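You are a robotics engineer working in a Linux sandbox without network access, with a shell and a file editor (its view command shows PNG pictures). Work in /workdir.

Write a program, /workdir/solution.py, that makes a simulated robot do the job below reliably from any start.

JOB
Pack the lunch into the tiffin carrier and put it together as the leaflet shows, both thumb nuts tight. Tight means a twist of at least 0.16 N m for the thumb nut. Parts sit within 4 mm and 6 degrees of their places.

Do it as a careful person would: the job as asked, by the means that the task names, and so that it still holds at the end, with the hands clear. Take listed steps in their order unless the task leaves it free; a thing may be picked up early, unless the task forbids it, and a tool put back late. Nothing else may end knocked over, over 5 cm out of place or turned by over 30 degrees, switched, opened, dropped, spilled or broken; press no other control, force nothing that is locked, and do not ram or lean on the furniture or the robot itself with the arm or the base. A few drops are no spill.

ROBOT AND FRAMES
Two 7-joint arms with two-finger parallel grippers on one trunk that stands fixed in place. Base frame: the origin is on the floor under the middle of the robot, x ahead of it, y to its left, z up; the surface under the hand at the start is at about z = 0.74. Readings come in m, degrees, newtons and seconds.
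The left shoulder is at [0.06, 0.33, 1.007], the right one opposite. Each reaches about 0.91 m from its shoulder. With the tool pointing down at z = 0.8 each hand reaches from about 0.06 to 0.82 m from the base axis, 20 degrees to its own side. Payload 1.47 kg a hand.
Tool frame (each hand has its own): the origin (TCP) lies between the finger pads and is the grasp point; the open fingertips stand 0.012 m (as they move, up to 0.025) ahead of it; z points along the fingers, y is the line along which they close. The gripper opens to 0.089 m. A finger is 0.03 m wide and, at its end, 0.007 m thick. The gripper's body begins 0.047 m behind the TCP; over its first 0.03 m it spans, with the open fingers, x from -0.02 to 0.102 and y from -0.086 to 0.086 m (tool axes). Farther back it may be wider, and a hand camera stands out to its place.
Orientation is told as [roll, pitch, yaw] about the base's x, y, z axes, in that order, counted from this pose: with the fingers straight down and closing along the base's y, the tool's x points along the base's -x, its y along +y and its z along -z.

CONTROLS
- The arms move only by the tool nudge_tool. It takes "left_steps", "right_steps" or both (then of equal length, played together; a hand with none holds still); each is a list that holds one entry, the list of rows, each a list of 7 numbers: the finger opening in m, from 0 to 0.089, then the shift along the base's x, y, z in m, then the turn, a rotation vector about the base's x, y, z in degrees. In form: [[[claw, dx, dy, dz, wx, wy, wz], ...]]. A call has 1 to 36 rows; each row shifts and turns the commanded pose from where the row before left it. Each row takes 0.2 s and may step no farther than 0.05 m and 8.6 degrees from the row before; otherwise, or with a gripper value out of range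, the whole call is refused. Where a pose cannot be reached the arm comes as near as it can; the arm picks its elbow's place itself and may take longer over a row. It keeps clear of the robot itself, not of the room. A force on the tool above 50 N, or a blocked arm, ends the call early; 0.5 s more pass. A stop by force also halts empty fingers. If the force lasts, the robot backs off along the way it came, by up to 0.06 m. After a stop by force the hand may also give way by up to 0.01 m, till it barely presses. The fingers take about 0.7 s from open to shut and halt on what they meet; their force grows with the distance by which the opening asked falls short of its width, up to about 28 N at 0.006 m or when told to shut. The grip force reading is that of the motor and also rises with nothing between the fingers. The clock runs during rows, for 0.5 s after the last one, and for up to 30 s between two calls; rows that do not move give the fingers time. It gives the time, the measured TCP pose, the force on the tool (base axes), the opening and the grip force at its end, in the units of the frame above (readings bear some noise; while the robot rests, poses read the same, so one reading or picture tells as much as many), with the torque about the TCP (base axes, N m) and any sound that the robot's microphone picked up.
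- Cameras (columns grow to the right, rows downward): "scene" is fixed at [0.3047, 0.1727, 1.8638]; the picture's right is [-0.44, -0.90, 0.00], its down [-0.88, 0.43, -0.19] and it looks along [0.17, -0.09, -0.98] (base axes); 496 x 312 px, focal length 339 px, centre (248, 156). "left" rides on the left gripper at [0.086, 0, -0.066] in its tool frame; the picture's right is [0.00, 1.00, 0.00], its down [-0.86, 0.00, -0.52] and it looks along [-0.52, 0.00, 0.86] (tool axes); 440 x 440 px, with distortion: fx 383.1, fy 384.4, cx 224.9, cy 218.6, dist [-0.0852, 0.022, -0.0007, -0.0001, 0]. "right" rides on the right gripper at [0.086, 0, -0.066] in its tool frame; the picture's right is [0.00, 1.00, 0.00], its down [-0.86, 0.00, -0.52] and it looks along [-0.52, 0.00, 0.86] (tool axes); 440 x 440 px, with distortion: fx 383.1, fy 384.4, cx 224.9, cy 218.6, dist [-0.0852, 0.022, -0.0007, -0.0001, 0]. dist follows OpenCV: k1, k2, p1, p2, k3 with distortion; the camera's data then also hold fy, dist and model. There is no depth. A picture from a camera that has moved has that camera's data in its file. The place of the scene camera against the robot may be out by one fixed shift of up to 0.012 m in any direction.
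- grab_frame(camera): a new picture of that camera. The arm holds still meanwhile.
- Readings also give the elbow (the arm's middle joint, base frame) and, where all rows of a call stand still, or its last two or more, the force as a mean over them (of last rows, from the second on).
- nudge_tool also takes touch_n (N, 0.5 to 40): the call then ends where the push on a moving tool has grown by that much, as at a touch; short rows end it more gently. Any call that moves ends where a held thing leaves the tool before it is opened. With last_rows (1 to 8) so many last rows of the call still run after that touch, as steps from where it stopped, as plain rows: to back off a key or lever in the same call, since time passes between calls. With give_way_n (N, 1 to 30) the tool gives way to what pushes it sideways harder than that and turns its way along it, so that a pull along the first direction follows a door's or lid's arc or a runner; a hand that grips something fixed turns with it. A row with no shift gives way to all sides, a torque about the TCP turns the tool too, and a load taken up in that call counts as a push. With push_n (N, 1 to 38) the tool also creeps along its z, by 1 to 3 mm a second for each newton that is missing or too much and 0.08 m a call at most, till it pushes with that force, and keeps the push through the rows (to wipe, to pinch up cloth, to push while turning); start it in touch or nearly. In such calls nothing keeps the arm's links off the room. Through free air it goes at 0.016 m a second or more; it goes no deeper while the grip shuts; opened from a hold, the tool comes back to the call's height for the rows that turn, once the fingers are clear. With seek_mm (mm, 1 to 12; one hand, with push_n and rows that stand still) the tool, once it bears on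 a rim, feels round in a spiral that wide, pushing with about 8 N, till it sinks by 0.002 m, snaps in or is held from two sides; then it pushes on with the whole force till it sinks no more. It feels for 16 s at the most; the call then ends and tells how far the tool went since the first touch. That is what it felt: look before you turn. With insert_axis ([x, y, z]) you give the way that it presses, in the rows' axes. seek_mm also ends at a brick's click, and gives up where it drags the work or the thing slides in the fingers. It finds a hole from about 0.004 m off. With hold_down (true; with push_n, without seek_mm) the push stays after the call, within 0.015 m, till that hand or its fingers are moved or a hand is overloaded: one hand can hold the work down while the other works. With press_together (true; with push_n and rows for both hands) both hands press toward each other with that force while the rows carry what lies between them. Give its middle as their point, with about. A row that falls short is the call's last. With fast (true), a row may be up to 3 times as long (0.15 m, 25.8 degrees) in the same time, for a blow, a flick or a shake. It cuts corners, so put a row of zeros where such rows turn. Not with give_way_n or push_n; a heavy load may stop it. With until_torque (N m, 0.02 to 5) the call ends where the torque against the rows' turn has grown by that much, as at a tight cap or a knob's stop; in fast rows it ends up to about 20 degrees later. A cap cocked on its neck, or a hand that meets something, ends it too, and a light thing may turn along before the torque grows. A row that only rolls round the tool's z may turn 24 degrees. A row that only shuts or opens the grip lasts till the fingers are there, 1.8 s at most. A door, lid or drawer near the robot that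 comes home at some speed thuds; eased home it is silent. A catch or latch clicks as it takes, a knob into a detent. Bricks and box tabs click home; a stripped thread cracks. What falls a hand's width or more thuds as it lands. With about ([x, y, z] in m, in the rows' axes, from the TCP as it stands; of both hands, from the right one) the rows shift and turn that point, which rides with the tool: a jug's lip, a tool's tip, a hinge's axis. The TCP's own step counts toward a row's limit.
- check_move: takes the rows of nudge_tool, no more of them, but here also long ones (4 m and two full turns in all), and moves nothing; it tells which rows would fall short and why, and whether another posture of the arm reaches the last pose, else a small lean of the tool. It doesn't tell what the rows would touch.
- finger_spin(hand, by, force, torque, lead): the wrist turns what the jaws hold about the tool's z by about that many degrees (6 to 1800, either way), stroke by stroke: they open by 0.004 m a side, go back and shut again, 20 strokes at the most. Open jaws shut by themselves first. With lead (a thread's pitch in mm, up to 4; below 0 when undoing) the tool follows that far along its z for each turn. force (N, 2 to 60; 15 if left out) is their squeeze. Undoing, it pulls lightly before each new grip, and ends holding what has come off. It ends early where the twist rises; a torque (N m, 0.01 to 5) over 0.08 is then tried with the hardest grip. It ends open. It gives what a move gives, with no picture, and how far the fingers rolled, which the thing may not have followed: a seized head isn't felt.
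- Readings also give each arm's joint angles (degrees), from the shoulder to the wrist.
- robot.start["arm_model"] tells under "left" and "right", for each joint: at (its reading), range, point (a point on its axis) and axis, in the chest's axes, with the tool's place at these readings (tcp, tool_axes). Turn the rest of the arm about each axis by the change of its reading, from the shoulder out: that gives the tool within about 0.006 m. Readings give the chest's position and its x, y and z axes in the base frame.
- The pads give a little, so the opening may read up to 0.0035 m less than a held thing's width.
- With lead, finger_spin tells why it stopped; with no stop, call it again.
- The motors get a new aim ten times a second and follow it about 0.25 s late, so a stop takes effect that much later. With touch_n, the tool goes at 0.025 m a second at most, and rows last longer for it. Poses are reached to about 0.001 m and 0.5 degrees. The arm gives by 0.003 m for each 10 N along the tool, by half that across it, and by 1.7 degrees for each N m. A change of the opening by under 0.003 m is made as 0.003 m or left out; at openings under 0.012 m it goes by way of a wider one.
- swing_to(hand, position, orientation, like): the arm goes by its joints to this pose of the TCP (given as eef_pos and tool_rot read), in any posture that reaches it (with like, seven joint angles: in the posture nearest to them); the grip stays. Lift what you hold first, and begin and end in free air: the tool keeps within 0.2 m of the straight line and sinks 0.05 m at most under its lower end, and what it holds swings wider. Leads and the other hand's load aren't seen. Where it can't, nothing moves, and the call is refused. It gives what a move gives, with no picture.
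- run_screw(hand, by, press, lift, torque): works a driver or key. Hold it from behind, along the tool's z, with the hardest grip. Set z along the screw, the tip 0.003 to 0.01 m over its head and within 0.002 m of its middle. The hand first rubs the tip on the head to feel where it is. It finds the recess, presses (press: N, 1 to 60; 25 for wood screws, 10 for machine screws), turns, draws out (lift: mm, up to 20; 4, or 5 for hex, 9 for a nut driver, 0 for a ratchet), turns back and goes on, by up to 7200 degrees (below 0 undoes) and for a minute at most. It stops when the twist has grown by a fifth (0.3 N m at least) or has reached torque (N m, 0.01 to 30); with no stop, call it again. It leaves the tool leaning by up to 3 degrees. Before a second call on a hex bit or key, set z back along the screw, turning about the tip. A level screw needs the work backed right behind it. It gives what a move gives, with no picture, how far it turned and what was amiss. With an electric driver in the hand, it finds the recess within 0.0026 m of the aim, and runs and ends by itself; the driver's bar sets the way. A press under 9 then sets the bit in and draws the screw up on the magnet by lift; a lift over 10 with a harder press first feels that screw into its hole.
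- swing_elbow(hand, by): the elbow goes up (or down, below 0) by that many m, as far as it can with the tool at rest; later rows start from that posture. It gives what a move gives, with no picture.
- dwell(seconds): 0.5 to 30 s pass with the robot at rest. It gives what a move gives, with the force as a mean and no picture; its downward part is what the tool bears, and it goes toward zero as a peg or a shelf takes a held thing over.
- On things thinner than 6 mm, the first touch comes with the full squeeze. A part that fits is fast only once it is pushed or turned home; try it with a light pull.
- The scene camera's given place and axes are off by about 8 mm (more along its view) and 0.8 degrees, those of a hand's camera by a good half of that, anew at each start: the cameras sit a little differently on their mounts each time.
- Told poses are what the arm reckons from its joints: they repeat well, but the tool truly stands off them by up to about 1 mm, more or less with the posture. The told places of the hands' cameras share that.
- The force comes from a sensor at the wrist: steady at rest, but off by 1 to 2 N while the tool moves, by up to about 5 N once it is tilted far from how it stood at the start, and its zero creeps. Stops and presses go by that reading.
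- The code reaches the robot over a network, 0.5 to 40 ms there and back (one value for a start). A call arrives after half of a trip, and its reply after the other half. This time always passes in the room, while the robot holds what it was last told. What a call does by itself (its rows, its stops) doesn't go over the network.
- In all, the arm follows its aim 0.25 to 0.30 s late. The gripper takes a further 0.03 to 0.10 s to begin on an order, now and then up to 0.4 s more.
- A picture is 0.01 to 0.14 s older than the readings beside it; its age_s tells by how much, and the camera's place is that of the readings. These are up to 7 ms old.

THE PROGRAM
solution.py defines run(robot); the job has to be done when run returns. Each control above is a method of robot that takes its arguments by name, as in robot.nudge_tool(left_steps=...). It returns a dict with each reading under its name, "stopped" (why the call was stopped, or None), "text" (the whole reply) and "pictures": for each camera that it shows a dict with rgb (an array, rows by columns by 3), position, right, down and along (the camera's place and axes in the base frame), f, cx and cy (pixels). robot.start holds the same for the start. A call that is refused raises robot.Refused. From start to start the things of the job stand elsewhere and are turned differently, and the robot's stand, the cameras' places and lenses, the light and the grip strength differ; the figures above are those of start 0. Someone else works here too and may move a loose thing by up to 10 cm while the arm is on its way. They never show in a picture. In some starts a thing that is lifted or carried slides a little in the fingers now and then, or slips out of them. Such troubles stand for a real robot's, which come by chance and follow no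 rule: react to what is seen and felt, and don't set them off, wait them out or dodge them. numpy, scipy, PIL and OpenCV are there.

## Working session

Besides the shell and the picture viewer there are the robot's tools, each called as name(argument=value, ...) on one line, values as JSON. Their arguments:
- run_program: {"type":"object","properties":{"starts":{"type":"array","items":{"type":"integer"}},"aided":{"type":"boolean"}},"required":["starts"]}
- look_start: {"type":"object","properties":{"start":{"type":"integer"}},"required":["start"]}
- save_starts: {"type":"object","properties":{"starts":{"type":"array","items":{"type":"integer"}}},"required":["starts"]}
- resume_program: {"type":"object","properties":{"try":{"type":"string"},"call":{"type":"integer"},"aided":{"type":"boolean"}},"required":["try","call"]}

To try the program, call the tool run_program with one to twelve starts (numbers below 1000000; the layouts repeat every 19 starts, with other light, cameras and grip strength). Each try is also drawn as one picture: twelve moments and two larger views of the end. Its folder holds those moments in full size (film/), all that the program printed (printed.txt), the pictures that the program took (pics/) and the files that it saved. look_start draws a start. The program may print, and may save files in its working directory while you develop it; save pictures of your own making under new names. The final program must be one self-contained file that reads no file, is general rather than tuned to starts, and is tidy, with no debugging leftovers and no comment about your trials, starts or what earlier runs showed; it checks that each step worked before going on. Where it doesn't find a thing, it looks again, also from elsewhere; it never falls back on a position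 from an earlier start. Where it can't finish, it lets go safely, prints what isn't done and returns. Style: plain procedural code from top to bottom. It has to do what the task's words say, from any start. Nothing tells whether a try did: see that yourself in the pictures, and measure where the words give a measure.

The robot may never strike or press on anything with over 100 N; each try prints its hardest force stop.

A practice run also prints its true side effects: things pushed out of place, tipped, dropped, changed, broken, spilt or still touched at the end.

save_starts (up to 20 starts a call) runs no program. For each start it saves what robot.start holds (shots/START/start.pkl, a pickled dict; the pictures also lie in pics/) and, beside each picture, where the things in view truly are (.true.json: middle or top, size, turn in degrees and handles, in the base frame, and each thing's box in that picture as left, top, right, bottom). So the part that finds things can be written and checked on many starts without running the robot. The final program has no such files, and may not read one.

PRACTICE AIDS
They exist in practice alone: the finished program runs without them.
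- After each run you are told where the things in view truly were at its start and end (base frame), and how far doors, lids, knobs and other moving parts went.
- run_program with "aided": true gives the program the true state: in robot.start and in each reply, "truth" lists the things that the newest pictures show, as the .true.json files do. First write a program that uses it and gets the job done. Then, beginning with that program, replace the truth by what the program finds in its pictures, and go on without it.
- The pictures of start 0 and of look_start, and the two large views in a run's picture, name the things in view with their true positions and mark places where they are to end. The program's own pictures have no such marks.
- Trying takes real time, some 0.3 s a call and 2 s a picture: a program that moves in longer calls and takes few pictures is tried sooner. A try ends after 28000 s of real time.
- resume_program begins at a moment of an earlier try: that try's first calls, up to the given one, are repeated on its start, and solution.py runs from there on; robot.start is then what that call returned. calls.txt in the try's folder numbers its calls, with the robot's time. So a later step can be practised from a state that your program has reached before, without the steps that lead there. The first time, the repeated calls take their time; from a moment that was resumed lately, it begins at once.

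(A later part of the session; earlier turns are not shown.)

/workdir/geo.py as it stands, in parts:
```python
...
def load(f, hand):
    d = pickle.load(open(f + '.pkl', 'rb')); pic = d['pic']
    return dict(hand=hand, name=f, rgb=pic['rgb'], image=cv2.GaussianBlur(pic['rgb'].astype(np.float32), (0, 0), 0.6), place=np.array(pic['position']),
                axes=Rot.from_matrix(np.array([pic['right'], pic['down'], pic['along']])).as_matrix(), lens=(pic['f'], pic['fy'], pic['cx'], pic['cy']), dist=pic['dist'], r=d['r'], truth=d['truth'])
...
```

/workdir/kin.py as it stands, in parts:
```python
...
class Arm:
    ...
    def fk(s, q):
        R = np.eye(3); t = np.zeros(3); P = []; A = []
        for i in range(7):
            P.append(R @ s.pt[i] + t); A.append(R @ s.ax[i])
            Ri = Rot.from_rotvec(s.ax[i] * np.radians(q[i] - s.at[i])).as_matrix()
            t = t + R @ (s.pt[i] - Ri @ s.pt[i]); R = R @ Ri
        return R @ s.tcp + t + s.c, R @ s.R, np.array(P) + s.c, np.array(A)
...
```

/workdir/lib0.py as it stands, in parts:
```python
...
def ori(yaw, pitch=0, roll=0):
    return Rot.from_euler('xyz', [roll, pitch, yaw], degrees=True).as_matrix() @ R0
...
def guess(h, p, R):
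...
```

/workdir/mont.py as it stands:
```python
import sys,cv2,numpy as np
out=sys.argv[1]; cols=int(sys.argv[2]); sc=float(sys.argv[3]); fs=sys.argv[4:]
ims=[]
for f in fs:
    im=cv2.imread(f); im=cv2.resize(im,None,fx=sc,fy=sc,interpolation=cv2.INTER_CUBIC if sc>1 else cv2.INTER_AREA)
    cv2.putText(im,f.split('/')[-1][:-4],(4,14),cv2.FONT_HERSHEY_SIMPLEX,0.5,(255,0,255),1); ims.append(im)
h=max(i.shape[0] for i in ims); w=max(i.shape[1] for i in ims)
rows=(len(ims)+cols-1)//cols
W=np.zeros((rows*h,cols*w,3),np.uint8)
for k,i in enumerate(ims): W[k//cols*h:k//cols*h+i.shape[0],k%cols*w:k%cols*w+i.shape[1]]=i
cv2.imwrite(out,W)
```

View /workdir/v/lay.png

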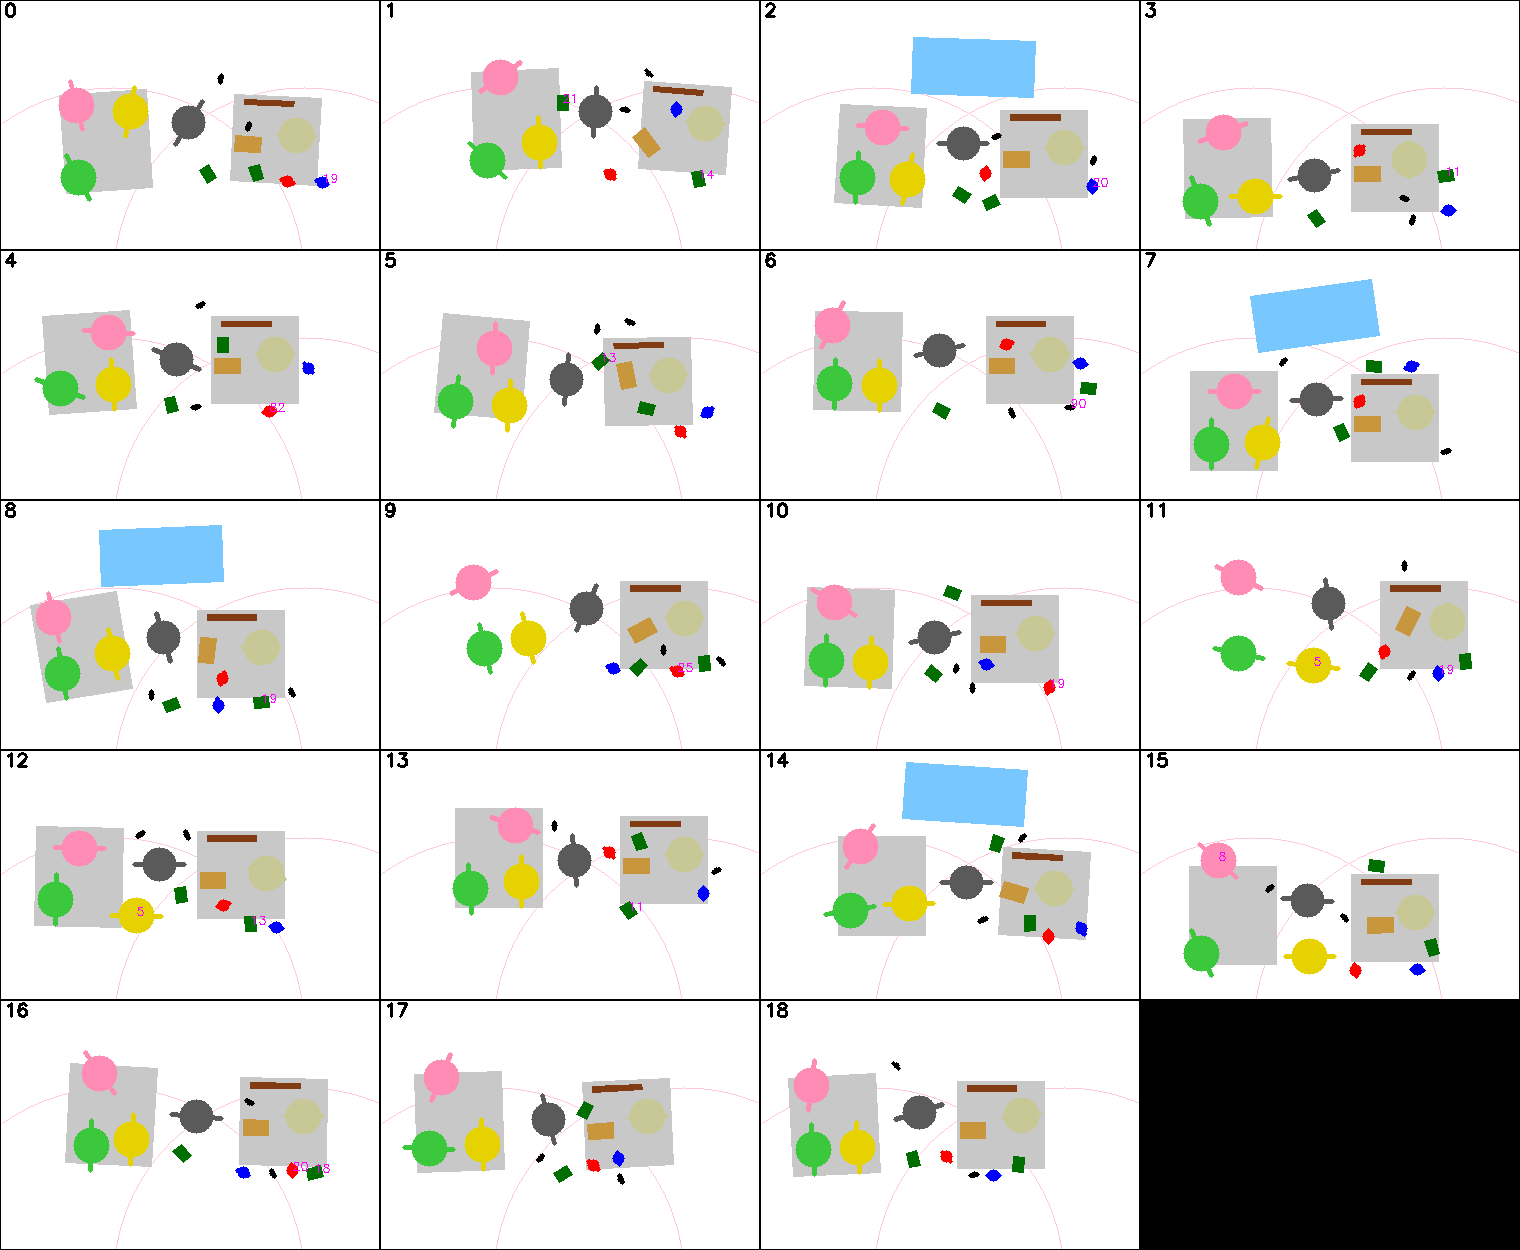

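```bash
cd /workdir && df -h . | tail -1 && ls runs/011_start7/pics | head -30 && cat runs/011_start7/pics/$(ls runs/011_start7/pics | grep json | grep -v true | tail -1) && python - <<'EOF'
import pickle,numpy as np
st=pickle.load(open('shots/7/start.pkl','rb'))
print(st.keys()); print({k:v for k,v in st['pictures']['left'].items() if k!='rgb'})
for h in ('left','right'): print(st['arm_model'][h]['range'])
from kin import *
from lib0 import guess,ori
a=Arm(st,'right')
for (p0,y0,p1,y1) in [((0.3,-0.33,1.03),180,(0.52,0.1,1.03),300),((0.7,-0.2,1.03),90,(0.52,0.1,1.03),300),((0.36,-0.33,1.03),90,(0.7,-0.33,1.03),300),((0.45,-0.1,1.03),90,(0.7,-0.33,1.03),300)]:
    q0,L0=guess('right',p0,ori(y0)); q1,L1=guess('right',p1,ori(y1))
    print(round(L0,2),round(L1,2),[round(a.fk(q0+(q1-q0)*t)[0][2],3) for t in np.linspace(0,1,7)])
EOF
python mont.py v/a.png 3 1 runs/004_start7/{p1,p2,p5,p6,noodle1,nut1}.png
```

```text
/dev/vda        252G  1.6G   80G   2% /
318_right.json
318_right.png
326_right.json
326_right.png
331_right.json
331_right.png
333_right.json
333_right.png
336_right.json
336_right.png
339_right.json
339_right.png
342_right.json
342_right.png
345_right.json
345_right.png
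{"position": [0.5595, 0.1018, 1.0805], "right": [0.8127, -0.5826, -0.0143], "down": [-0.4942, -0.7021, 0.5126], "along": [-0.3087, -0.4096, -0.8584], "f": 383.1, "cx": 224.9, "cy": 218.6, "fy": 384.4, "dist": [-0.0852, 0.022, -0.0007, -0.0001, 0], "model": "radial", "age_s": 0.076}dict_keys(['stopped', 'text', 'time_s', 'left_eef_pos', 'left_tool_rot', 'left_ft_force', 'left_moment', 'left_finger_gap', 'left_grip_force', 'left_joint angles', 'left_elbow', 'right_eef_pos', 'right_tool_rot', 'right_ft_force', 'right_moment', 'right_finger_gap', 'right_grip_force', 'right_joint angles', 'right_elbow', 'chest position', 'chest axes', 'pictures', 'arm_model'])
{'position': array([0.3553, 0.1393, 1.1136]), 'right': array([-2.4e-03,  1.0e+00,  7.0e-04]), 'down': array([0.8551, 0.0017, 0.5183]), 'along': array([ 0.5183,  0.0019, -0.8551]), 'f': 383.1, 'cx': 224.9, 'cy': 218.6, 'fy': 384.4, 'dist': array([-0.0852,  0.022 , -0.0007, -0.0001,  0.    ]), 'model': 'radial', 'age_s': 0.082}
[[-175.0, 175.0], [-116.0, 118.0], [-175.0, 175.0], [-3.0, 181.0], [-175.0, 175.0], [-95.0, 178.0], [-175.0, 175.0]]
[[-175.0, 175.0], [-116.0, 118.0], [-175.0, 175.0], [-3.0, 181.0], [-175.0, 175.0], [-95.0, 178.0], [-175.0, 175.0]]
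0.32 0.62 [np.float64(1.03), np.float64(1.071), np.float64(1.096), np.float64(1.104), np.float64(1.095), np.float64(1.07), np.float64(1.03)]
0.64 0.62 [np.float64(1.03), np.float64(1.031), np.float64(1.031), np.float64(1.031), np.float64(1.031), np.float64(1.031), np.float64(1.03)]
0.35 0.63 [np.float64(1.03), np.float64(1.062), np.float64(1.082), np.float64(1.087), np.float64(1.08), np.float64(1.061), np.float64(1.03)]
0.46 0.63 [np.float64(1.03), np.float64(1.041), np.float64(1.047), np.float64(1.049), np.float64(1.046), np.float64(1.04), np.float64(1.03)]
```

View /workdir/v/a.png

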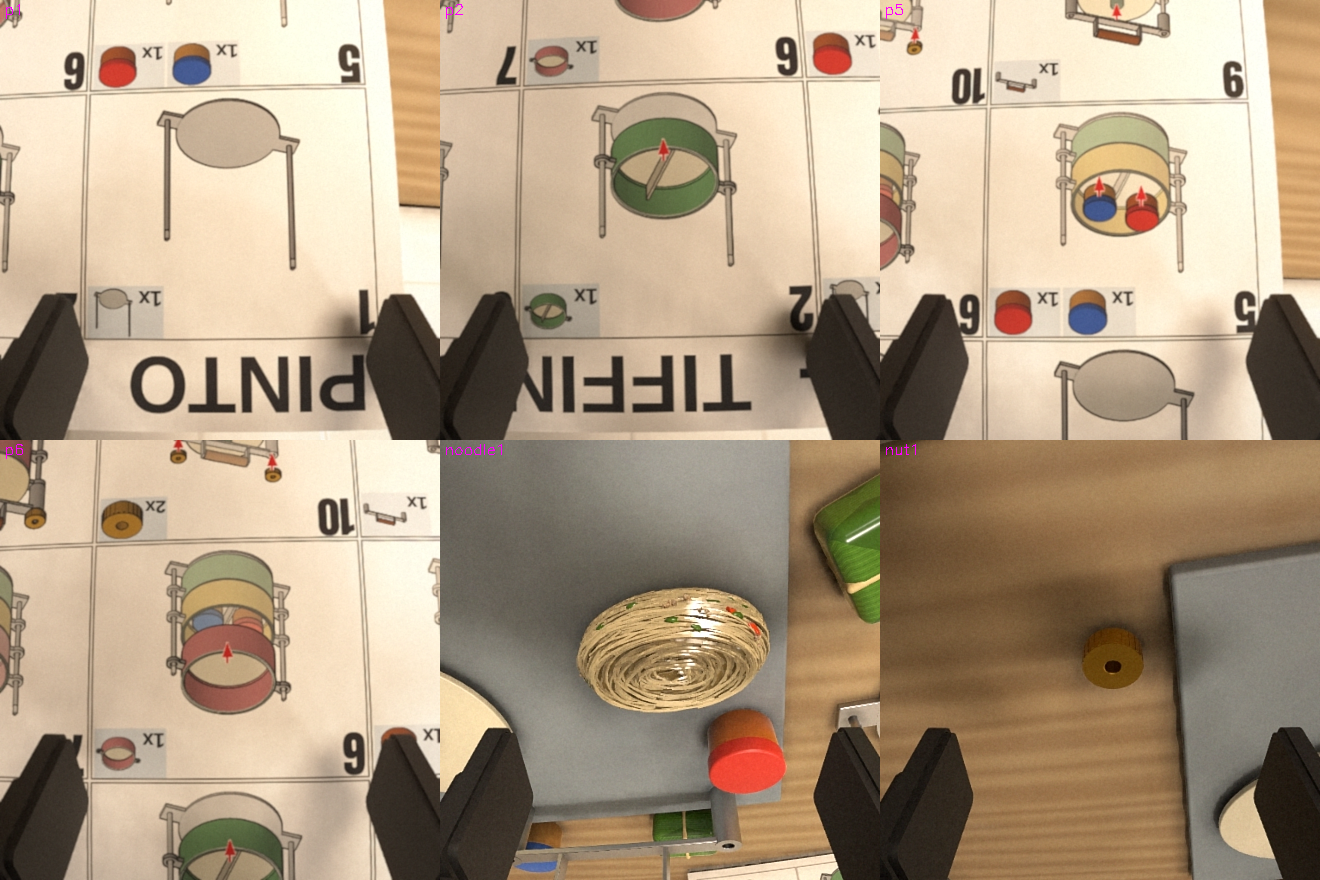

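```bash
mkdir -p /workdir/src && cd /workdir && cat > src/a_base.py <<'EOF'
"""Packs the lunch into the tiffin carrier and assembles it in the order of the leaflet.

Poses are 4x4 matrices in the base frame. A part's own frame has its origin in the middle of its
underside, z up and x along the line of the rods (for food: along the direction that the jaws do not close in).
"""
import itertools

import cv2
import numpy as np
from scipy.optimize import least_squares
from scipy.spatial.transform import Rotation

HANDS = ("left", "right")
SIDE = {"left": 1, "right": -1}
SHOULDER = {hand: np.array([0.06, 0.33 * SIDE[hand], 1.007]) for hand in HANDS}
TABLE = 0.74
BOARD_THICKNESS = 0.01
TRAVEL_HEIGHT = 1.0
IDLE_OPENING = 0.014
CAMERA = np.array([0.086, 0.0, -0.066])
SIGHT = np.array([-0.42, 0.0, 0.907])
ROD_OFFSET = 0.077
ROD_TOP = 0.1965

STATE = {"opening": {}, "mount": {hand: np.zeros(6) for hand in HANDS}, "boards": [], "leaflet": np.zeros((0, 3))}
PLACES = {}


class Setback(Exception):
    """A step did not work; the caller may try it again."""


# ---------------------------------------------------------------- geometry

def shift(x=0.0, y=0.0, z=0.0):
    pose = np.eye(4)
    pose[:3, 3] = x, y, z
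    return pose


def turn(x=0.0, y=0.0, z=0.0):
    """Pose turned by a rotation vector in degrees."""
    pose = np.eye(4)
    pose[:3, :3] = cv2.Rodrigues(np.radians([x, y, z]))[0]
    return pose


def tool(point, heading, lean=0.0):
    """Tool pose with the camera on the side `heading`; `lean` points the fingers to that side."""
    return shift(*point) @ turn(z=heading) @ turn(x=180) @ turn(y=lean)


def apply(pose, points):
    return points @ pose[:3, :3].T + pose[:3, 3]


def inverse(pose):
    return np.linalg.inv(pose)


def heading_of(vector):
    return np.degrees(np.arctan2(vector[1], vector[0]))


def tilt_of(pose):
    return np.degrees(np.arccos(np.clip(pose[2, 2], -1, 1)))


def rotation_between(start, end):
    return Rotation.from_matrix(end[:3, :3] @ start[:3, :3].T).as_rotvec(degrees=True)


def length(vector):
    return np.linalg.norm(vector, axis=-1)


def ring(radius, z, count=24, x=0.0):
    angle = np.arange(count) * 2 * np.pi / count
    return np.c_[x + radius * np.cos(angle), radius * np.sin(angle), np.full(count, z)]


def corners(box):
    return np.array(list(itertools.product(*np.reshape(box, (3, 2)))))


# ---------------------------------------------------------------- shapes

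def stacked(*layers):
    return np.vstack(layers)


def both_ends(points):
    return np.vstack([points + (ROD_OFFSET, 0, 0), points - (ROD_OFFSET, 0, 0)])


SHAPES = {
    "frame": stacked(ring(0.061, 0.005, 48), both_ends(ring(0.01, 0.005, 8)),
                     *[both_ends(ring(0.003, z, 4)) for z in np.linspace(0.01, ROD_TOP, 24)]),
    "tier": stacked(*[ring(0.062, z, 64) for z in (0.0, 0.018, 0.035, 0.052)], both_ends(ring(0.009, 0.041, 8))),
    "parcel": stacked(*[corners([-0.019, 0.019, -0.026, 0.026, 0, 0.028]) * (a, b, 1) for a in (0, 1) for b in (0, 0.5, 1)]),
    "pot": stacked(ring(0.02, 0.0), ring(0.021, 0.023), ring(0.021, 0.031)),
    "noodles": stacked(*[ring(0.0265, z) * (1.66, 1, 1) for z in (0.0, 0.015, 0.03)]),
    "lid": stacked(ring(0.0622, 0.009, 48), ring(0.04, 0.014), ring(0.0104, 0.029, 8)),
    "handle": stacked(*[both_ends(ring(0.009, z, 8)) for z in (0.0, 0.02, 0.04)],
                      *[corners([x, x, -0.008, 0.008, 0.04, 0.076 if abs(x) < 0.045 else 0.04]) for x in np.arange(-0.07, 0.071, 0.01)]),
    "nut": stacked(ring(0.007, 0.0, 16), ring(0.012, 0.006), ring(0.012, 0.014)),
}


def kind_of(name):
    return next(word for word in name.split() if word in SHAPES)


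def fingertip(opening):
    """How far the fingertips stand ahead of the TCP."""
    return 0.025 - 0.013 * (opening / 0.089) ** 3.1


def finger_boxes(opening):
    tip, inner = fingertip(opening), opening / 2
    layers = [(0.015, 0.007, tip - 0.010, tip), (0.015, 0.014, tip - 0.036, tip - 0.010),
              (0.015, 0.03, tip - 0.06, tip - 0.036), (0.01, 0.05, -0.1, tip - 0.06)]
    return [[-x, x, *sorted((side * inner, side * (inner + y))), back, front] for x, y, back, front in layers for side in (1, -1)]


def gripper_boxes(opening):
    """Boxes (x from, x to, y from, y to, z from, z to) round fingers, body, camera, its strut and the wrist."""
    return np.array(finger_boxes(opening) + [
        [-0.025, 0.025, -0.052, 0.052, -0.08, -0.045], [-0.056, 0.038, -0.052, 0.052, -0.15, -0.078],
        [0.073, 0.109, -0.013, 0.013, -0.095, -0.059], [0.037, 0.085, -0.006, 0.006, -0.125, -0.085],
        [-0.05, 0.05, -0.05, 0.05, -0.3, -0.15]])


# ---------------------------------------------------------------- room to move in

def ground_height(points, margin=0.0):
    """Height of the table or of a board under each point, with the boards grown by a margin."""
    height = np.full(len(points), TABLE)
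    for pose, size in STATE["boards"]:
        local = apply(inverse(pose), points)[:, :2]
        height[(np.abs(local) < size / 2 + margin).all(axis=1)] = TABLE + BOARD_THICKNESS
    return height


def obstacles(*ignored):
    clouds = [apply(pose, SHAPES[kind_of(name)]) for name, pose in PLACES.items() if name not in ignored]
    return np.vstack(clouds + [STATE["leaflet"]])


def clearance(pose, opening, cloud):
    """Distance from the gripper to the nearest point of a cloud, 0.03 at the most."""
    local = apply(inverse(pose), cloud)
    local = local[(np.abs(local[:, :2]) < 0.14).all(axis=1) & (local[:, 2] < 0.055)][:, None]
    boxes = gripper_boxes(opening)
    return length(np.maximum(np.maximum(boxes[:, ::2] - local, local - boxes[:, 1::2]), 0)).min(initial=0.03)


def posture(hand, pose):
    """Joint angles with the arm in an upright plane, and the distance from shoulder to wrist."""
    upper, fore = 0.2977, 0.3512
    z = pose[:3, 2]
    flange = pose[:3, 3] - 0.247 * z - SHOULDER[hand]
    azimuth = np.arctan2(flange[1], flange[0])
    outward = np.array([np.cos(azimuth), np.sin(azimuth), 0])
    across = np.cross([-outward[1], outward[0], 0], z)
    across = -across / length(across)
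    wrist = flange - 0.076 * across
    span = length(wrist)
    bend = np.arccos(np.clip((span ** 2 - upper ** 2 - fore ** 2) / (2 * upper * fore), -1, 1))
    shoulder = np.arctan2(wrist @ outward, wrist[2]) - np.arctan2(fore * np.sin(bend), upper + fore * np.cos(bend)) - np.radians(10.16)
    elbow = bend + np.radians(22.93)
    pitch = np.arctan2(z @ outward, z[2]) % (2 * np.pi) - shoulder - elbow
    roll = np.arctan2(np.cross(across, pose[:3, 0]) @ z, across @ pose[:3, 0])
    return np.degrees([-SIDE[hand] * azimuth, shoulder, 0, elbow, 0, pitch, -SIDE[hand] * roll]), span


def reachable(hand, pose):
    """True if the arm gets there neither stretched nor folded, and with its elbow not out to the side."""
    joints, span = posture(hand, pose)
    elbow_out = -0.295 * np.sin(np.radians(joints[1])) * np.sin(np.radians(joints[0]))
    return 0.26 < span < 0.638 and joints[1] > -55 and elbow_out < 0.05 and joints[3] < 172 and abs(joints[6]) < 160


# ---------------------------------------------------------------- moving

def command(name, **arguments):
    robot = STATE["robot"]
    try:
        STATE["reading"] = getattr(robot, name)(**arguments)
    except robot.Refused as refusal:
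        raise Setback(f"{name} was refused: {refusal}")
    return STATE["reading"]["stopped"]


def tool_pose(hand):
    reading = STATE["reading"]
    pose = shift(*reading[hand + "_eef_pos"])
    pose[:3, :3] = Rotation.from_euler("xyz", reading[hand + "_tool_rot"], degrees=True).as_matrix()
    return pose @ turn(y=180)


def gap(hand):
    return STATE["reading"][hand + "_finger_gap"]


def play(hand, steps, **options):
    """Runs steps (shift and turn) with the hand's present opening; tells why they stopped, if they did."""
    rows = [[float(value) for value in (STATE["opening"][hand], *step)] for step in steps]
    for first in range(0, len(rows), 36):
        stopped = command("nudge_tool", **{hand + "_steps": [rows[first:first + 36]]}, **options)
        if stopped:
            return stopped
    return None


def set_opening(hand, opening):
    STATE["opening"][hand] = opening
    play(hand, [np.zeros(6)] * 2)


def move(hand, goal, step=0.035, **options):
    """Straight move that ends at rest."""
    now = tool_pose(hand)
    change = np.r_[goal[:3, 3] - now[:3, 3], rotation_between(now, goal)]
    count = int(max(1, np.ceil(length(change[:3]) / step), np.ceil(length(change[3:]) / 7)))
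    return play(hand, [change / count] * count + [np.zeros(6)], **options)


def swing(hand, goal):
    angles = Rotation.from_matrix((goal @ turn(y=180))[:3, :3]).as_euler("xyz", degrees=True)
    stopped = command("swing_to", hand=hand, position=goal[:3, 3].tolist(), orientation=angles.tolist(),
                      like=posture(hand, goal)[0].tolist())
    if stopped or length(tool_pose(hand)[:3, 3] - goal[:3, 3]) > 0.01:
        raise Setback(f"the {hand} arm did not arrive: {stopped}")


def above(hand, pose, height):
    """The pose raised to a height, and drawn toward the shoulder if the arm needs that."""
    raised = shift(z=max(0.0, height - pose[2, 3])) @ pose
    inward = (SHOULDER[hand] - raised[:3, 3]) * (1, 1, 0)
    while posture(hand, raised)[1] > 0.635:
        raised = shift(*(0.005 * inward / length(inward))) @ raised
    return raised


def rise(hand, height=TRAVEL_HEIGHT):
    if tool_pose(hand)[2, 3] < height - 0.005:
        move(hand, above(hand, tool_pose(hand), height))


def park_pose(hand):
    return tool((0.36, 0.5, 1.08), 30) if hand == "left" else tool((0.38, -0.33, 1.08), 0)


def park(hand):
    if length(tool_pose(hand)[:3, 3] - park_pose(hand)[:3, 3]) > 0.01:
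        rise(hand)
        swing(hand, park_pose(hand))


def other(hand):
    return HANDS[hand == "left"]


def travel(hand, goal, height=TRAVEL_HEIGHT):
    """Goes up, across over everything on the table, and down to the goal."""
    park(other(hand))
    rise(hand, height)
    swing(hand, above(hand, goal, height))
    if goal[2, 3] < height and move(hand, goal, touch_n=15 if goal[2, 3] < 0 else None) if False else False:
        pass
    if goal[2, 3] < height and move(hand, goal):
        raise Setback(f"the {hand} hand met something on its way down")


def view_poses(hand, target, count, distances=(), leans=(0, 15, 30, 45), first=0):
    """Reachable tool poses that show the target unhidden from well spread directions."""
    cloud = obstacles()
    screens = cloud[length(cloud - target) > 0.03] - target
    options = []
    for heading, lean in itertools.product(range(first, first + 360, 20), leans):
        pose = tool((0, 0, 0), heading, lean)
        ray, eye = pose[:3, :3] @ SIGHT, pose[:3, :3] @ CAMERA
        lowest = max(0.16, (TRAVEL_HEIGHT + 0.001 + eye[2] - target[2]) / -ray[2])
        hidden = ((screens @ ray < 0) & (length(np.cross(screens, ray)) < 0.012)).sum() > 2
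        for distance in distances or (lowest,):
            pose = tool(target - ray * distance - eye, heading, lean)
            inside = SIDE[hand] * (pose[1, 3] - 0.25 * pose[1, 2]) < max(SIDE[hand] * target[1] + 0.03, 0.33)
            if inside and reachable(hand, pose) and clearance(pose, IDLE_OPENING, cloud) > 0.025:
                joints = posture(hand, pose)[0]
                effort = lean / 200 + abs(joints[6]) / 900 + hidden
                options.append((pose, np.r_[ray, 0.2 * pose[:3, 0], 4 * distance * bool(distances)], effort, joints[6]))
    if len(options) < count:
        raise Setback(f"the {hand} camera cannot be brought to see {target.round(2)}")
    pairs = itertools.combinations(options, 2)
    chosen = list(max(pairs, key=lambda pair: min(0.7, length(pair[0][1] - pair[1][1])) - pair[0][2] - pair[1][2]))
    while len(chosen) < count:
        chosen.append(max(options, key=lambda option: min(length(option[1] - c[1]) for c in chosen) - option[2]))
    chosen.sort(key=lambda option: option[3] * (1 if STATE["reading"][hand + "_joint angles"][6] < 0 else -1))
    return [option[0] for option in chosen]

EOF
python - <<'EOF'
s=open('/workdir/src/a_base.py').read()
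s=s.replace("""    if goal[2, 3] < height and move(hand, goal, touch_n=15 if goal[2, 3] < 0 else None) if False else False:
        pass
""","")
open('/workdir/src/a_base.py','w').write(s)
EOF
cat > src/z_collect.py <<'EOF'

import pickle
NAMES={'tiffin frame':'frame','green tier':'green tier','yellow tier':'yellow tier','pink tier':'pink tier','sticky rice parcel':'parcel','dressing pot':'red pot','peanut pot':'blue pot','noodle salad helping':'noodles','tiffin lid':'lid','carrying handle':'handle','thumb nut':'nut'}
LOG=[]; BOARDS={}
def absorb(truth):
    for t in truth or []:
        c=np.array(t['centre']); P=shift(c[0],c[1],c[2]-t['size'][2]/2)@turn(z=t['yaw'])
        if t['name'] in NAMES:
            n=NAMES[t['name']]
            if n in('parcel','nut'):
                have=[k for k in PLACES if k.startswith(n)]
                near=[k for k in have if length(PLACES[k][:2,3]-c[:2])<0.02]
                n=near[0] if near else (n+' %d'%(len(have)+1) if len(have)<2 else min(have,key=lambda k:length(PLACES[k][:2,3]-c[:2])))
            PLACES[n]=P
        elif 'board' in t['name']:
            BOARDS[t['name']]=(P,np.array(t['size'][:2])); STATE['boards']=list(BOARDS.values())
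        elif 'leaflet' in t['name']:
            STATE['leaflet']=apply(P,np.array([[x,-0.0965+0.193*k,0.265*k] for x in np.linspace(-.21,.21,22) for k in np.linspace(0,1,17)]))
def shot(hand,tag):
    play(hand,[np.zeros(6)])
    r=STATE['robot'].grab_frame(camera=hand); absorb(r.get('truth'))
    pic=dict(r['pictures'][hand]); cv2.imwrite('d%03d.png'%len(LOG),pic.pop('rgb')[...,::-1])
    LOG.append(dict(tag=tag,hand=hand,pic=pic,tool=tool_pose(hand),gap=gap(hand),truth=r.get('truth'),joints=STATE['reading'][hand+'_joint angles']))
    pickle.dump(LOG,open('log.pkl','wb'))
def run(robot):
    STATE['robot']=robot; STATE['reading']=robot.start; absorb(robot.start.get('truth'))
    for h in HANDS: set_opening(h,IDLE_OPENING)
    for h in HANDS: park(h)
    for h,ys in (('left',(0.5,0.31,0.12)),('right',(0.04,-0.13,-0.3))):
        for x,lean,order in ((0.5,12,ys),(0.72,28,ys[::-1])):
            for y in order:
                head=heading_of(np.array([x,y,0])-SHOULDER[h])
                T=tool((x,y,1.17),head,lean)@shift(*-CAMERA)
                try: travel(h,T); shot(h,'survey')
                except Setback as e: print('survey',h,x,y,e)
    for h,name,z in (('left','yellow tier',0.05),('right','lid',0.009)):
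        try:
            for T in view_poses(h,apply(PLACES[name],np.array([0,0,z])),8,(0.18,0.36),(-10,5,20,35)):
                travel(h,T); shot(h,'cal '+name)
        except Setback as e: print('cal',h,e)
    for h in HANDS:
        try:
            for T in view_poses(h,apply(PLACES['frame'],np.array([0,0,0.12])),3,(),(-10,5,20,35)):
                travel(h,T); shot(h,'rods')
        except Setback as e: print('rods',h,e)
    for name in sorted(PLACES,key=lambda n:-PLACES[n][1,3]):
        if name=='frame': continue
        h=min(HANDS,key=lambda h:length(SHOULDER[h]-PLACES[name][:3,3]))
        top=SHAPES[kind_of(name)][:,2].max()
        try:
            for T in view_poses(h,apply(PLACES[name],np.array([0,0,top])),2):
                travel(h,T); shot(h,'look '+name)
            if 'tier' in name or name=='lid': continue
            c=apply(PLACES[name],np.array([0,0,top+0.085])); cloud=obstacles()
            opts=[tool(c,a,l) for l in (0,15,30) for a in range(0,360,30)]
            opts=[T for T in opts if reachable(h,T) and all(clearance(shift(z=d)@T,0.06,cloud)>0.02 for d in (0,0.05,0.1)) and abs(posture(h,T)[0][6])<130]
            if opts: travel(h,opts[0]); shot(h,'hover '+name)
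        except Setback as e: print('look',name,h,e)
    for h in HANDS: park(h)
    print(len(LOG),'pictures')
EOF
cat src/a_base.py src/z_collect.py > solution.py && python - <<'EOF'
import sys; sys.path.insert(0,'/workdir')
from solution import *
import lib0,time
for h in HANDS:
  for T in (tool((0.5,0.1,1.0),20,0),tool((0.6,-0.1,1.0),100,20),park_pose(h)):
    print(posture(h,T)[0].round(),round(posture(h,T)[1],3),lib0.guess(h,T[:3,3],T[:3,:3])[0].round(),reachable(h,T))
STATE['reading']={'right_joint angles':[0]*7}
PLACES['frame']=shift(.6,.1,.74)
for tg in ((0.83,0.03,0.75),(0.26,-0.22,0.75),(0.46,-0.45,0.75),(0.6,-0.2,0.76)):
    t=time.time(); V=view_poses('right',np.array(tg),2); print(time.time()-t,[(T[:3,3].round(2),round(heading_of(T[:3,0])),round(180-tilt_of(T)),posture('right',T)[0].round()[[1,6]]) for T in V])
EOF
```

```text
[ 28.   4.   0. 107.   0.  69.  48.] 0.484 [ 28.   4.   0. 107.   0.  69.  48.] True
[ 43.  60.   0.  23.   0. 113. 144.] 0.726 [ 43.  60.   0.  23.   0. 113. 141.] False
[-30. -26.   0. 123.   0.  83.   0.] 0.418 [-30. -26.   0. 123.   0.  83.   0.] True
[44. 29.  0. 72.  0. 79. 24.] 0.59 [44. 29.  0. 72.  0. 79. 24.] True
[ 15.  20.   0.  89.   0.  70. -85.] 0.545 [ 15.  20.   0.  89.   0.  70. -85.] True
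[  0. -31.   0. 127.   0.  84.   0.] 0.402 [  0. -31.   0. 127.   0.  84.   0.] True
0.025644302368164062 [(array([0.69, 0.08, 1.  ]), -20, 45, array([45., 57.])), (array([ 0.76, -0.1 ,  1.  ]), 60, 45, array([ 34., -42.]))]
0.012428998947143555 [(array([ 0.23, -0.08,  1.  ]), -80, 45, array([ -1., 159.])), (array([ 0.26, -0.23,  1.  ]), 120, 15, array([ -49., -109.]))]
0.01690077781677246 [(array([ 0.52, -0.47,  1.  ]), -20, 0, array([0., 3.])), (array([ 0.47, -0.39,  1.  ]), 80, 0, array([-12., -88.]))]
0.02001357078552246 [(array([ 0.64, -0.24,  1.  ]), -40, 0, array([23., 49.])), (array([ 0.63, -0.15,  1.  ]), 60, 0, array([ 24., -43.]))]
```

run_program(starts=[4,6,7], aided=true)

```text
start 4: the program crashed; ended at 22 s after 22 calls; force stops 0; side effects: none; picture: runs/012_start4/film.png
truly, at the start (base frame, m): tiffin frame middle [0.642, 0.112, 0.838], turned -113.0 degrees; green tier middle [0.541, 0.513, 0.776], turned -111.0 degrees; yellow tier middle [0.557, 0.33, 0.776], turned -176.0 degrees; pink tier middle [0.737, 0.346, 0.776], turned 86.0 degrees; sticky rice parcel middle [0.692, -0.049, 0.764], turned 89.0 degrees; dressing pot middle [0.462, -0.209, 0.76], turned -87.0 degrees; sticky rice parcel middle [0.486, 0.13, 0.754], turned -77.0 degrees; peanut pot middle [0.613, -0.344, 0.755], turned -136.0 degrees; noodle salad helping middle [0.62, -0.065, 0.765], turned 90.0 degrees; tiffin lid middle [0.66, -0.23, 0.764], turned 90.0 degrees; carrying handle middle [0.765, -0.13, 0.788], turned 90.0 degrees; thumb nut middle [0.83, 0.029, 0.747], turned 123.0 degrees; thumb nut middle [0.478, 0.045, 0.747], turned -87.0 degrees; tier board middle [0.632, 0.412, 0.745], turned -86.0 degrees; lunch board middle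 [0.64, -0.16, 0.745], turned -90.0 degrees
truly, at the end (base frame, m): tiffin frame middle [0.642, 0.112, 0.838], turned -113.0 degrees; green tier middle [0.541, 0.513, 0.776], turned -111.0 degrees; yellow tier middle [0.557, 0.33, 0.776], turned -176.0 degrees; pink tier middle [0.737, 0.346, 0.776], turned 86.0 degrees; sticky rice parcel middle [0.692, -0.049, 0.764], turned 89.0 degrees; dressing pot middle [0.462, -0.209, 0.76], turned -87.0 degrees; sticky rice parcel middle [0.486, 0.13, 0.754], turned -77.0 degrees; peanut pot middle [0.613, -0.344, 0.755], turned -136.0 degrees; noodle salad helping middle [0.62, -0.065, 0.765], turned 90.0 degrees; tiffin lid middle [0.66, -0.23, 0.764], turned 90.0 degrees; carrying handle middle [0.765, -0.13, 0.788], turned 90.0 degrees; thumb nut middle [0.83, 0.029, 0.747], turned 123.0 degrees; thumb nut middle [0.478, 0.045, 0.747], turned -87.0 degrees; tier board middle [0.632, 0.412, 0.745], turned -86.0 degrees; napkin middle [0.823, 0.713, 0.757], its own corners [[0.787, 0.696, 0.741], [0.729, 0.76, 0.752], [0.827, 0.809, 0.741], [0.926, 0.596, 0.741]], 31% lying open
Traceback (most recent call last):
  File "solution.py", line 333, in run
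    try: travel(h,T); shot(h,'survey')
                      ~~~~^^^^^^^^^^^^
  File "solution.py", line 320, in shot
    r=STATE['robot'].grab_frame(camera=hand); absorb(r.get('truth'))
                                              ~~~~~~^^^^^^^^^^^^^^^^
  File "solution.py", line 306, in absorb
    c=np.array(t['centre']); P=shift(c[0],c[1],c[2]-t['size'][2]/2)@turn(z=t['yaw'])
                                                    ~^^^^^^^^
KeyError: 'size'

start 6: the program crashed; ended at 26 s after 22 calls; force stops 0; side effects: none; picture: runs/012_start6/film.png
truly, at the start (base frame, m): tiffin frame middle [0.673, 0.101, 0.838], turned -78.0 degrees; green tier middle [0.558, 0.462, 0.776], turned 179.0 degrees; yellow tier middle [0.554, 0.308, 0.776], turned 179.0 degrees; pink tier middle [0.761, 0.47, 0.776], turned 154.0 degrees; sticky rice parcel middle [0.543, -0.412, 0.754], turned -5.0 degrees; dressing pot middle [0.694, -0.131, 0.765], turned 109.0 degrees; sticky rice parcel middle [0.466, 0.094, 0.754], turned 152.0 degrees; peanut pot middle [0.63, -0.385, 0.755], turned -99.0 degrees; noodle salad helping middle [0.62, -0.115, 0.765], turned 90.0 degrees; tiffin lid middle [0.66, -0.28, 0.764], turned 90.0 degrees; carrying handle middle [0.765, -0.18, 0.788], turned 90.0 degrees; thumb nut middle [0.458, -0.148, 0.747], turned -156.0 degrees; thumb nut middle [0.477, -0.349, 0.752], turned 88.0 degrees; lunch board middle [0.64, -0.21, 0.745], turned -90.0 degrees; tier board middle [0.636, 0.383, 0.745], turned -91.0 degrees
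truly, at the end (base frame, m): tiffin frame middle [0.673, 0.101, 0.838], turned -78.0 degrees; green tier middle [0.558, 0.462, 0.776], turned 179.0 degrees; yellow tier middle [0.554, 0.308, 0.776], turned 179.0 degrees; pink tier middle [0.761, 0.47, 0.776], turned 154.0 degrees; sticky rice parcel middle [0.543, -0.412, 0.754], turned -5.0 degrees; dressing pot middle [0.694, -0.131, 0.765], turned 109.0 degrees; sticky rice parcel middle [0.466, 0.094, 0.754], turned 152.0 degrees; peanut pot middle [0.63, -0.385, 0.755], turned -99.0 degrees; noodle salad helping middle [0.62, -0.115, 0.765], turned 90.0 degrees; tiffin lid middle [0.66, -0.28, 0.764], turned 90.0 degrees; carrying handle middle [0.765, -0.18, 0.788], turned 90.0 degrees; thumb nut middle [0.458, -0.148, 0.747], turned -156.0 degrees; thumb nut middle [0.477, -0.349, 0.752], turned 88.0 degrees; tier board middle [0.636, 0.383, 0.745], turned -91.0 degrees; napkin middle [0.823, 0.663, 0.757], its own corners [[0.787, 0.646, 0.741], [0.729, 0.71, 0.752], [0.828, 0.759, 0.741], [0.926, 0.546, 0.741]], 31% lying open; lunch board middle [0.64, -0.21, 0.745], turned -90.0 degrees
Traceback (most recent call last):
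  File "solution.py", line 333, in run
    try: travel(h,T); shot(h,'survey')
                      ~~~~^^^^^^^^^^^^
  File "solution.py", line 320, in shot
    r=STATE['robot'].grab_frame(camera=hand); absorb(r.get('truth'))
                                              ~~~~~~^^^^^^^^^^^^^^^^
  File "solution.py", line 306, in absorb
    c=np.array(t['centre']); P=shift(c[0],c[1],c[2]-t['size'][2]/2)@turn(z=t['yaw'])
                                                    ~^^^^^^^^
KeyError: 'size'

start 7: the program crashed; ended at 12 s after 7 calls; force stops 0; side effects: none; picture: runs/012_start7/film.png
truly, at the start (base frame, m): tiffin frame middle [0.504, 0.11, 0.838], turned -88.0 degrees; green tier middle [0.351, 0.474, 0.776], turned 180.0 degrees; yellow tier middle [0.355, 0.298, 0.776], turned 166.0 degrees; pink tier middle [0.531, 0.395, 0.776], turned 90.0 degrees; sticky rice parcel middle [0.391, 0.026, 0.754], turned 115.0 degrees; dressing pot middle [0.497, -0.037, 0.765], turned 150.0 degrees; sticky rice parcel middle [0.617, -0.087, 0.754], turned 176.0 degrees; peanut pot middle [0.618, -0.217, 0.755], turned -71.0 degrees; noodle salad helping middle [0.42, -0.065, 0.765], turned 90.0 degrees; tiffin lid middle [0.46, -0.23, 0.764], turned 90.0 degrees; carrying handle middle [0.565, -0.13, 0.788], turned 90.0 degrees; thumb nut middle [0.634, 0.225, 0.747], turned 141.0 degrees; thumb nut middle [0.324, -0.336, 0.747], turned 106.0 degrees; lunch board middle [0.44, -0.16, 0.745], turned -90.0 degrees; tier board middle [0.431, 0.396, 0.745], turned -90.0 degrees; tiffin leaflet middle [0.792, 0.117, 0.873], turned -82.0 degrees
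truly, at the end (base frame, m): tiffin frame middle [0.504, 0.11, 0.838], turned -88.0 degrees; green tier middle [0.351, 0.474, 0.776], turned 180.0 degrees; yellow tier middle [0.355, 0.298, 0.776], turned 166.0 degrees; pink tier middle [0.531, 0.395, 0.776], turned 90.0 degrees; sticky rice parcel middle [0.391, 0.026, 0.754], turned 115.0 degrees; dressing pot middle [0.497, -0.037, 0.765], turned 150.0 degrees; sticky rice parcel middle [0.617, -0.087, 0.754], turned 176.0 degrees; peanut pot middle [0.618, -0.217, 0.755], turned -71.0 degrees; noodle salad helping middle [0.42, -0.065, 0.765], turned 90.0 degrees; tiffin lid middle [0.46, -0.23, 0.764], turned 90.0 degrees; carrying handle middle [0.565, -0.13, 0.788], turned 90.0 degrees; thumb nut middle [0.634, 0.225, 0.747], turned 141.0 degrees; thumb nut middle [0.324, -0.336, 0.747], turned 106.0 degrees; tier board middle [0.431, 0.396, 0.745], turned -90.0 degrees; lunch board middle [0.44, -0.16, 0.745], turned -90.0 degrees; napkin middle [0.623, 0.713, 0.757], its own corners [[0.587, 0.696, 0.741], [0.529, 0.76, 0.752], [0.627, 0.809, 0.741], [0.726, 0.596, 0.741]], 31% lying open
Traceback (most recent call last):
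  File "solution.py", line 333, in run
    try: travel(h,T); shot(h,'survey')
                      ~~~~^^^^^^^^^^^^
  File "solution.py", line 320, in shot
    r=STATE['robot'].grab_frame(camera=hand); absorb(r.get('truth'))
                                              ~~~~~~^^^^^^^^^^^^^^^^
  File "solution.py", line 306, in absorb
    c=np.array(t['centre']); P=shift(c[0],c[1],c[2]-t['size'][2]/2)@turn(z=t['yaw'])
                                                    ~^^^^^^^^
KeyError: 'size'
```

```bash
cd /workdir && sed -i "s/    for t in truth or \[\]:/    for t in truth or []:\n        if 'size' not in t: continue/" src/z_collect.py && cat src/a_base.py src/z_collect.py > solution.py
```

```text
(no output)
```

run_program(starts=[4,6,11], aided=true)

```text
start 4: the program ran to its end; ended at 274 s after 237 calls; force stops 0; side effects: none; picture: runs/013_start4/film.png
truly, at the start (base frame, m): tiffin frame middle [0.642, 0.112, 0.838], turned -113.0 degrees; green tier middle [0.541, 0.513, 0.776], turned -111.0 degrees; yellow tier middle [0.557, 0.33, 0.776], turned -176.0 degrees; pink tier middle [0.737, 0.346, 0.776], turned 86.0 degrees; sticky rice parcel middle [0.692, -0.049, 0.764], turned 89.0 degrees; dressing pot middle [0.462, -0.209, 0.76], turned -87.0 degrees; sticky rice parcel middle [0.486, 0.13, 0.754], turned -77.0 degrees; peanut pot middle [0.613, -0.344, 0.755], turned -136.0 degrees; noodle salad helping middle [0.62, -0.065, 0.765], turned 90.0 degrees; tiffin lid middle [0.66, -0.23, 0.764], turned 90.0 degrees; carrying handle middle [0.765, -0.13, 0.788], turned 90.0 degrees; thumb nut middle [0.83, 0.029, 0.747], turned 123.0 degrees; thumb nut middle [0.478, 0.045, 0.747], turned -87.0 degrees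; tier board middle [0.632, 0.412, 0.745], turned -86.0 degrees; lunch board middle [0.64, -0.16, 0.745], turned -90.0 degrees
truly, at the end (base frame, m): tiffin frame middle [0.642, 0.112, 0.838], turned -113.0 degrees; green tier middle [0.541, 0.513, 0.776], turned -111.0 degrees; yellow tier middle [0.557, 0.33, 0.776], turned -176.0 degrees; pink tier middle [0.737, 0.346, 0.776], turned 86.0 degrees; sticky rice parcel middle [0.692, -0.049, 0.764], turned 89.0 degrees; dressing pot middle [0.462, -0.209, 0.76], turned -87.0 degrees; sticky rice parcel middle [0.486, 0.13, 0.754], turned -77.0 degrees; peanut pot middle [0.613, -0.344, 0.755], turned -136.0 degrees; noodle salad helping middle [0.62, -0.065, 0.765], turned 90.0 degrees; tiffin lid middle [0.66, -0.23, 0.764], turned 90.0 degrees; carrying handle middle [0.765, -0.13, 0.788], turned 90.0 degrees; thumb nut middle [0.83, 0.029, 0.747], turned 123.0 degrees; thumb nut middle [0.478, 0.045, 0.747], turned -87.0 degrees; tier board middle [0.632, 0.412, 0.745], turned -86.0 degrees
65 pictures

start 6: the program ran to its end; ended at 274 s after 244 calls; force stops 0; side effects: none; picture: runs/013_start6/film.png
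truly, at the start (base frame, m): tiffin frame middle [0.673, 0.101, 0.838], turned -78.0 degrees; green tier middle [0.558, 0.462, 0.776], turned 179.0 degrees; yellow tier middle [0.554, 0.308, 0.776], turned 179.0 degrees; pink tier middle [0.761, 0.47, 0.776], turned 154.0 degrees; sticky rice parcel middle [0.543, -0.412, 0.754], turned -5.0 degrees; dressing pot middle [0.694, -0.131, 0.765], turned 109.0 degrees; sticky rice parcel middle [0.466, 0.094, 0.754], turned 152.0 degrees; peanut pot middle [0.63, -0.385, 0.755], turned -99.0 degrees; noodle salad helping middle [0.62, -0.115, 0.765], turned 90.0 degrees; tiffin lid middle [0.66, -0.28, 0.764], turned 90.0 degrees; carrying handle middle [0.765, -0.18, 0.788], turned 90.0 degrees; thumb nut middle [0.458, -0.148, 0.747], turned -156.0 degrees; thumb nut middle [0.477, -0.349, 0.752], turned 88.0 degrees; lunch board middle [0.64, -0.21, 0.745], turned -90.0 degrees; tier board middle [0.636, 0.383, 0.745], turned -91.0 degrees
truly, at the end (base frame, m): tiffin frame middle [0.673, 0.101, 0.838], turned -78.0 degrees; green tier middle [0.558, 0.462, 0.776], turned 179.0 degrees; yellow tier middle [0.554, 0.308, 0.776], turned 179.0 degrees; pink tier middle [0.761, 0.47, 0.776], turned 154.0 degrees; sticky rice parcel middle [0.543, -0.412, 0.754], turned -5.0 degrees; dressing pot middle [0.694, -0.131, 0.765], turned 109.0 degrees; sticky rice parcel middle [0.466, 0.094, 0.754], turned 152.0 degrees; peanut pot middle [0.63, -0.385, 0.755], turned -99.0 degrees; noodle salad helping middle [0.62, -0.115, 0.765], turned 90.0 degrees; tiffin lid middle [0.66, -0.28, 0.764], turned 90.0 degrees; carrying handle middle [0.765, -0.18, 0.788], turned 90.0 degrees; thumb nut middle [0.458, -0.148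, 0.747], turned -156.0 degrees; thumb nut middle [0.477, -0.349, 0.752], turned 88.0 degrees; lunch board middle [0.64, -0.21, 0.745], turned -90.0 degrees; tier board middle [0.636, 0.383, 0.745], turned -91.0 degrees
66 pictures

start 11: the program ran to its end; ended at 295 s after 244 calls; force stops 0; side effects: none; picture: runs/013_start11/film.png
truly, at the start (base frame, m): tiffin frame middle [0.662, 0.07, 0.838], turned 7.0 degrees; green tier middle [0.491, 0.379, 0.776], turned 78.0 degrees; yellow tier middle [0.448, 0.122, 0.771], turned -95.0 degrees; pink tier middle [0.753, 0.38, 0.776], turned 64.0 degrees; sticky rice parcel middle [0.426, -0.067, 0.754], turned -126.0 degrees; dressing pot middle [0.496, -0.122, 0.765], turned 166.0 degrees; sticky rice parcel middle [0.464, -0.401, 0.764], turned 94.0 degrees; peanut pot middle [0.423, -0.308, 0.76], turned -177.0 degrees; noodle salad helping middle [0.601, -0.204, 0.765], turned -25.0 degrees; tiffin lid middle [0.6, -0.339, 0.764], turned 178.0 degrees; carrying handle middle [0.715, -0.23, 0.788], turned 90.0 degrees; thumb nut middle [0.793, -0.192, 0.747], turned -6.0 degrees; thumb nut middle [0.416, -0.216, 0.747], turned 147.0 degrees; lunch board middle [0.59, -0.26, 0.745], turned -90.0 degrees
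truly, at the end (base frame, m): tiffin frame middle [0.662, 0.07, 0.838], turned 7.0 degrees; green tier middle [0.491, 0.379, 0.776], turned 78.0 degrees; yellow tier middle [0.448, 0.122, 0.771], turned -95.0 degrees; pink tier middle [0.753, 0.38, 0.776], turned 64.0 degrees; sticky rice parcel middle [0.426, -0.067, 0.754], turned -126.0 degrees; sticky rice parcel middle [0.464, -0.401, 0.764], turned 94.0 degrees; peanut pot middle [0.423, -0.308, 0.76], turned -177.0 degrees; thumb nut middle [0.416, -0.216, 0.747], turned 147.0 degrees; lunch board middle [0.59, -0.26, 0.745], turned -90.0 degrees; tier board middle [0.596, 0.327, 0.745], turned -89.0 degrees
66 pictures
```

```bash
cd /workdir && R=runs/013_start4; python mont.py v/a.png 4 0.75 $R/d00*.png $R/d010.png $R/d011.png; python mont.py v/b.png 7 0.45 $R/d0{3,4,5,6}*.png
```

```text
(no output)
```

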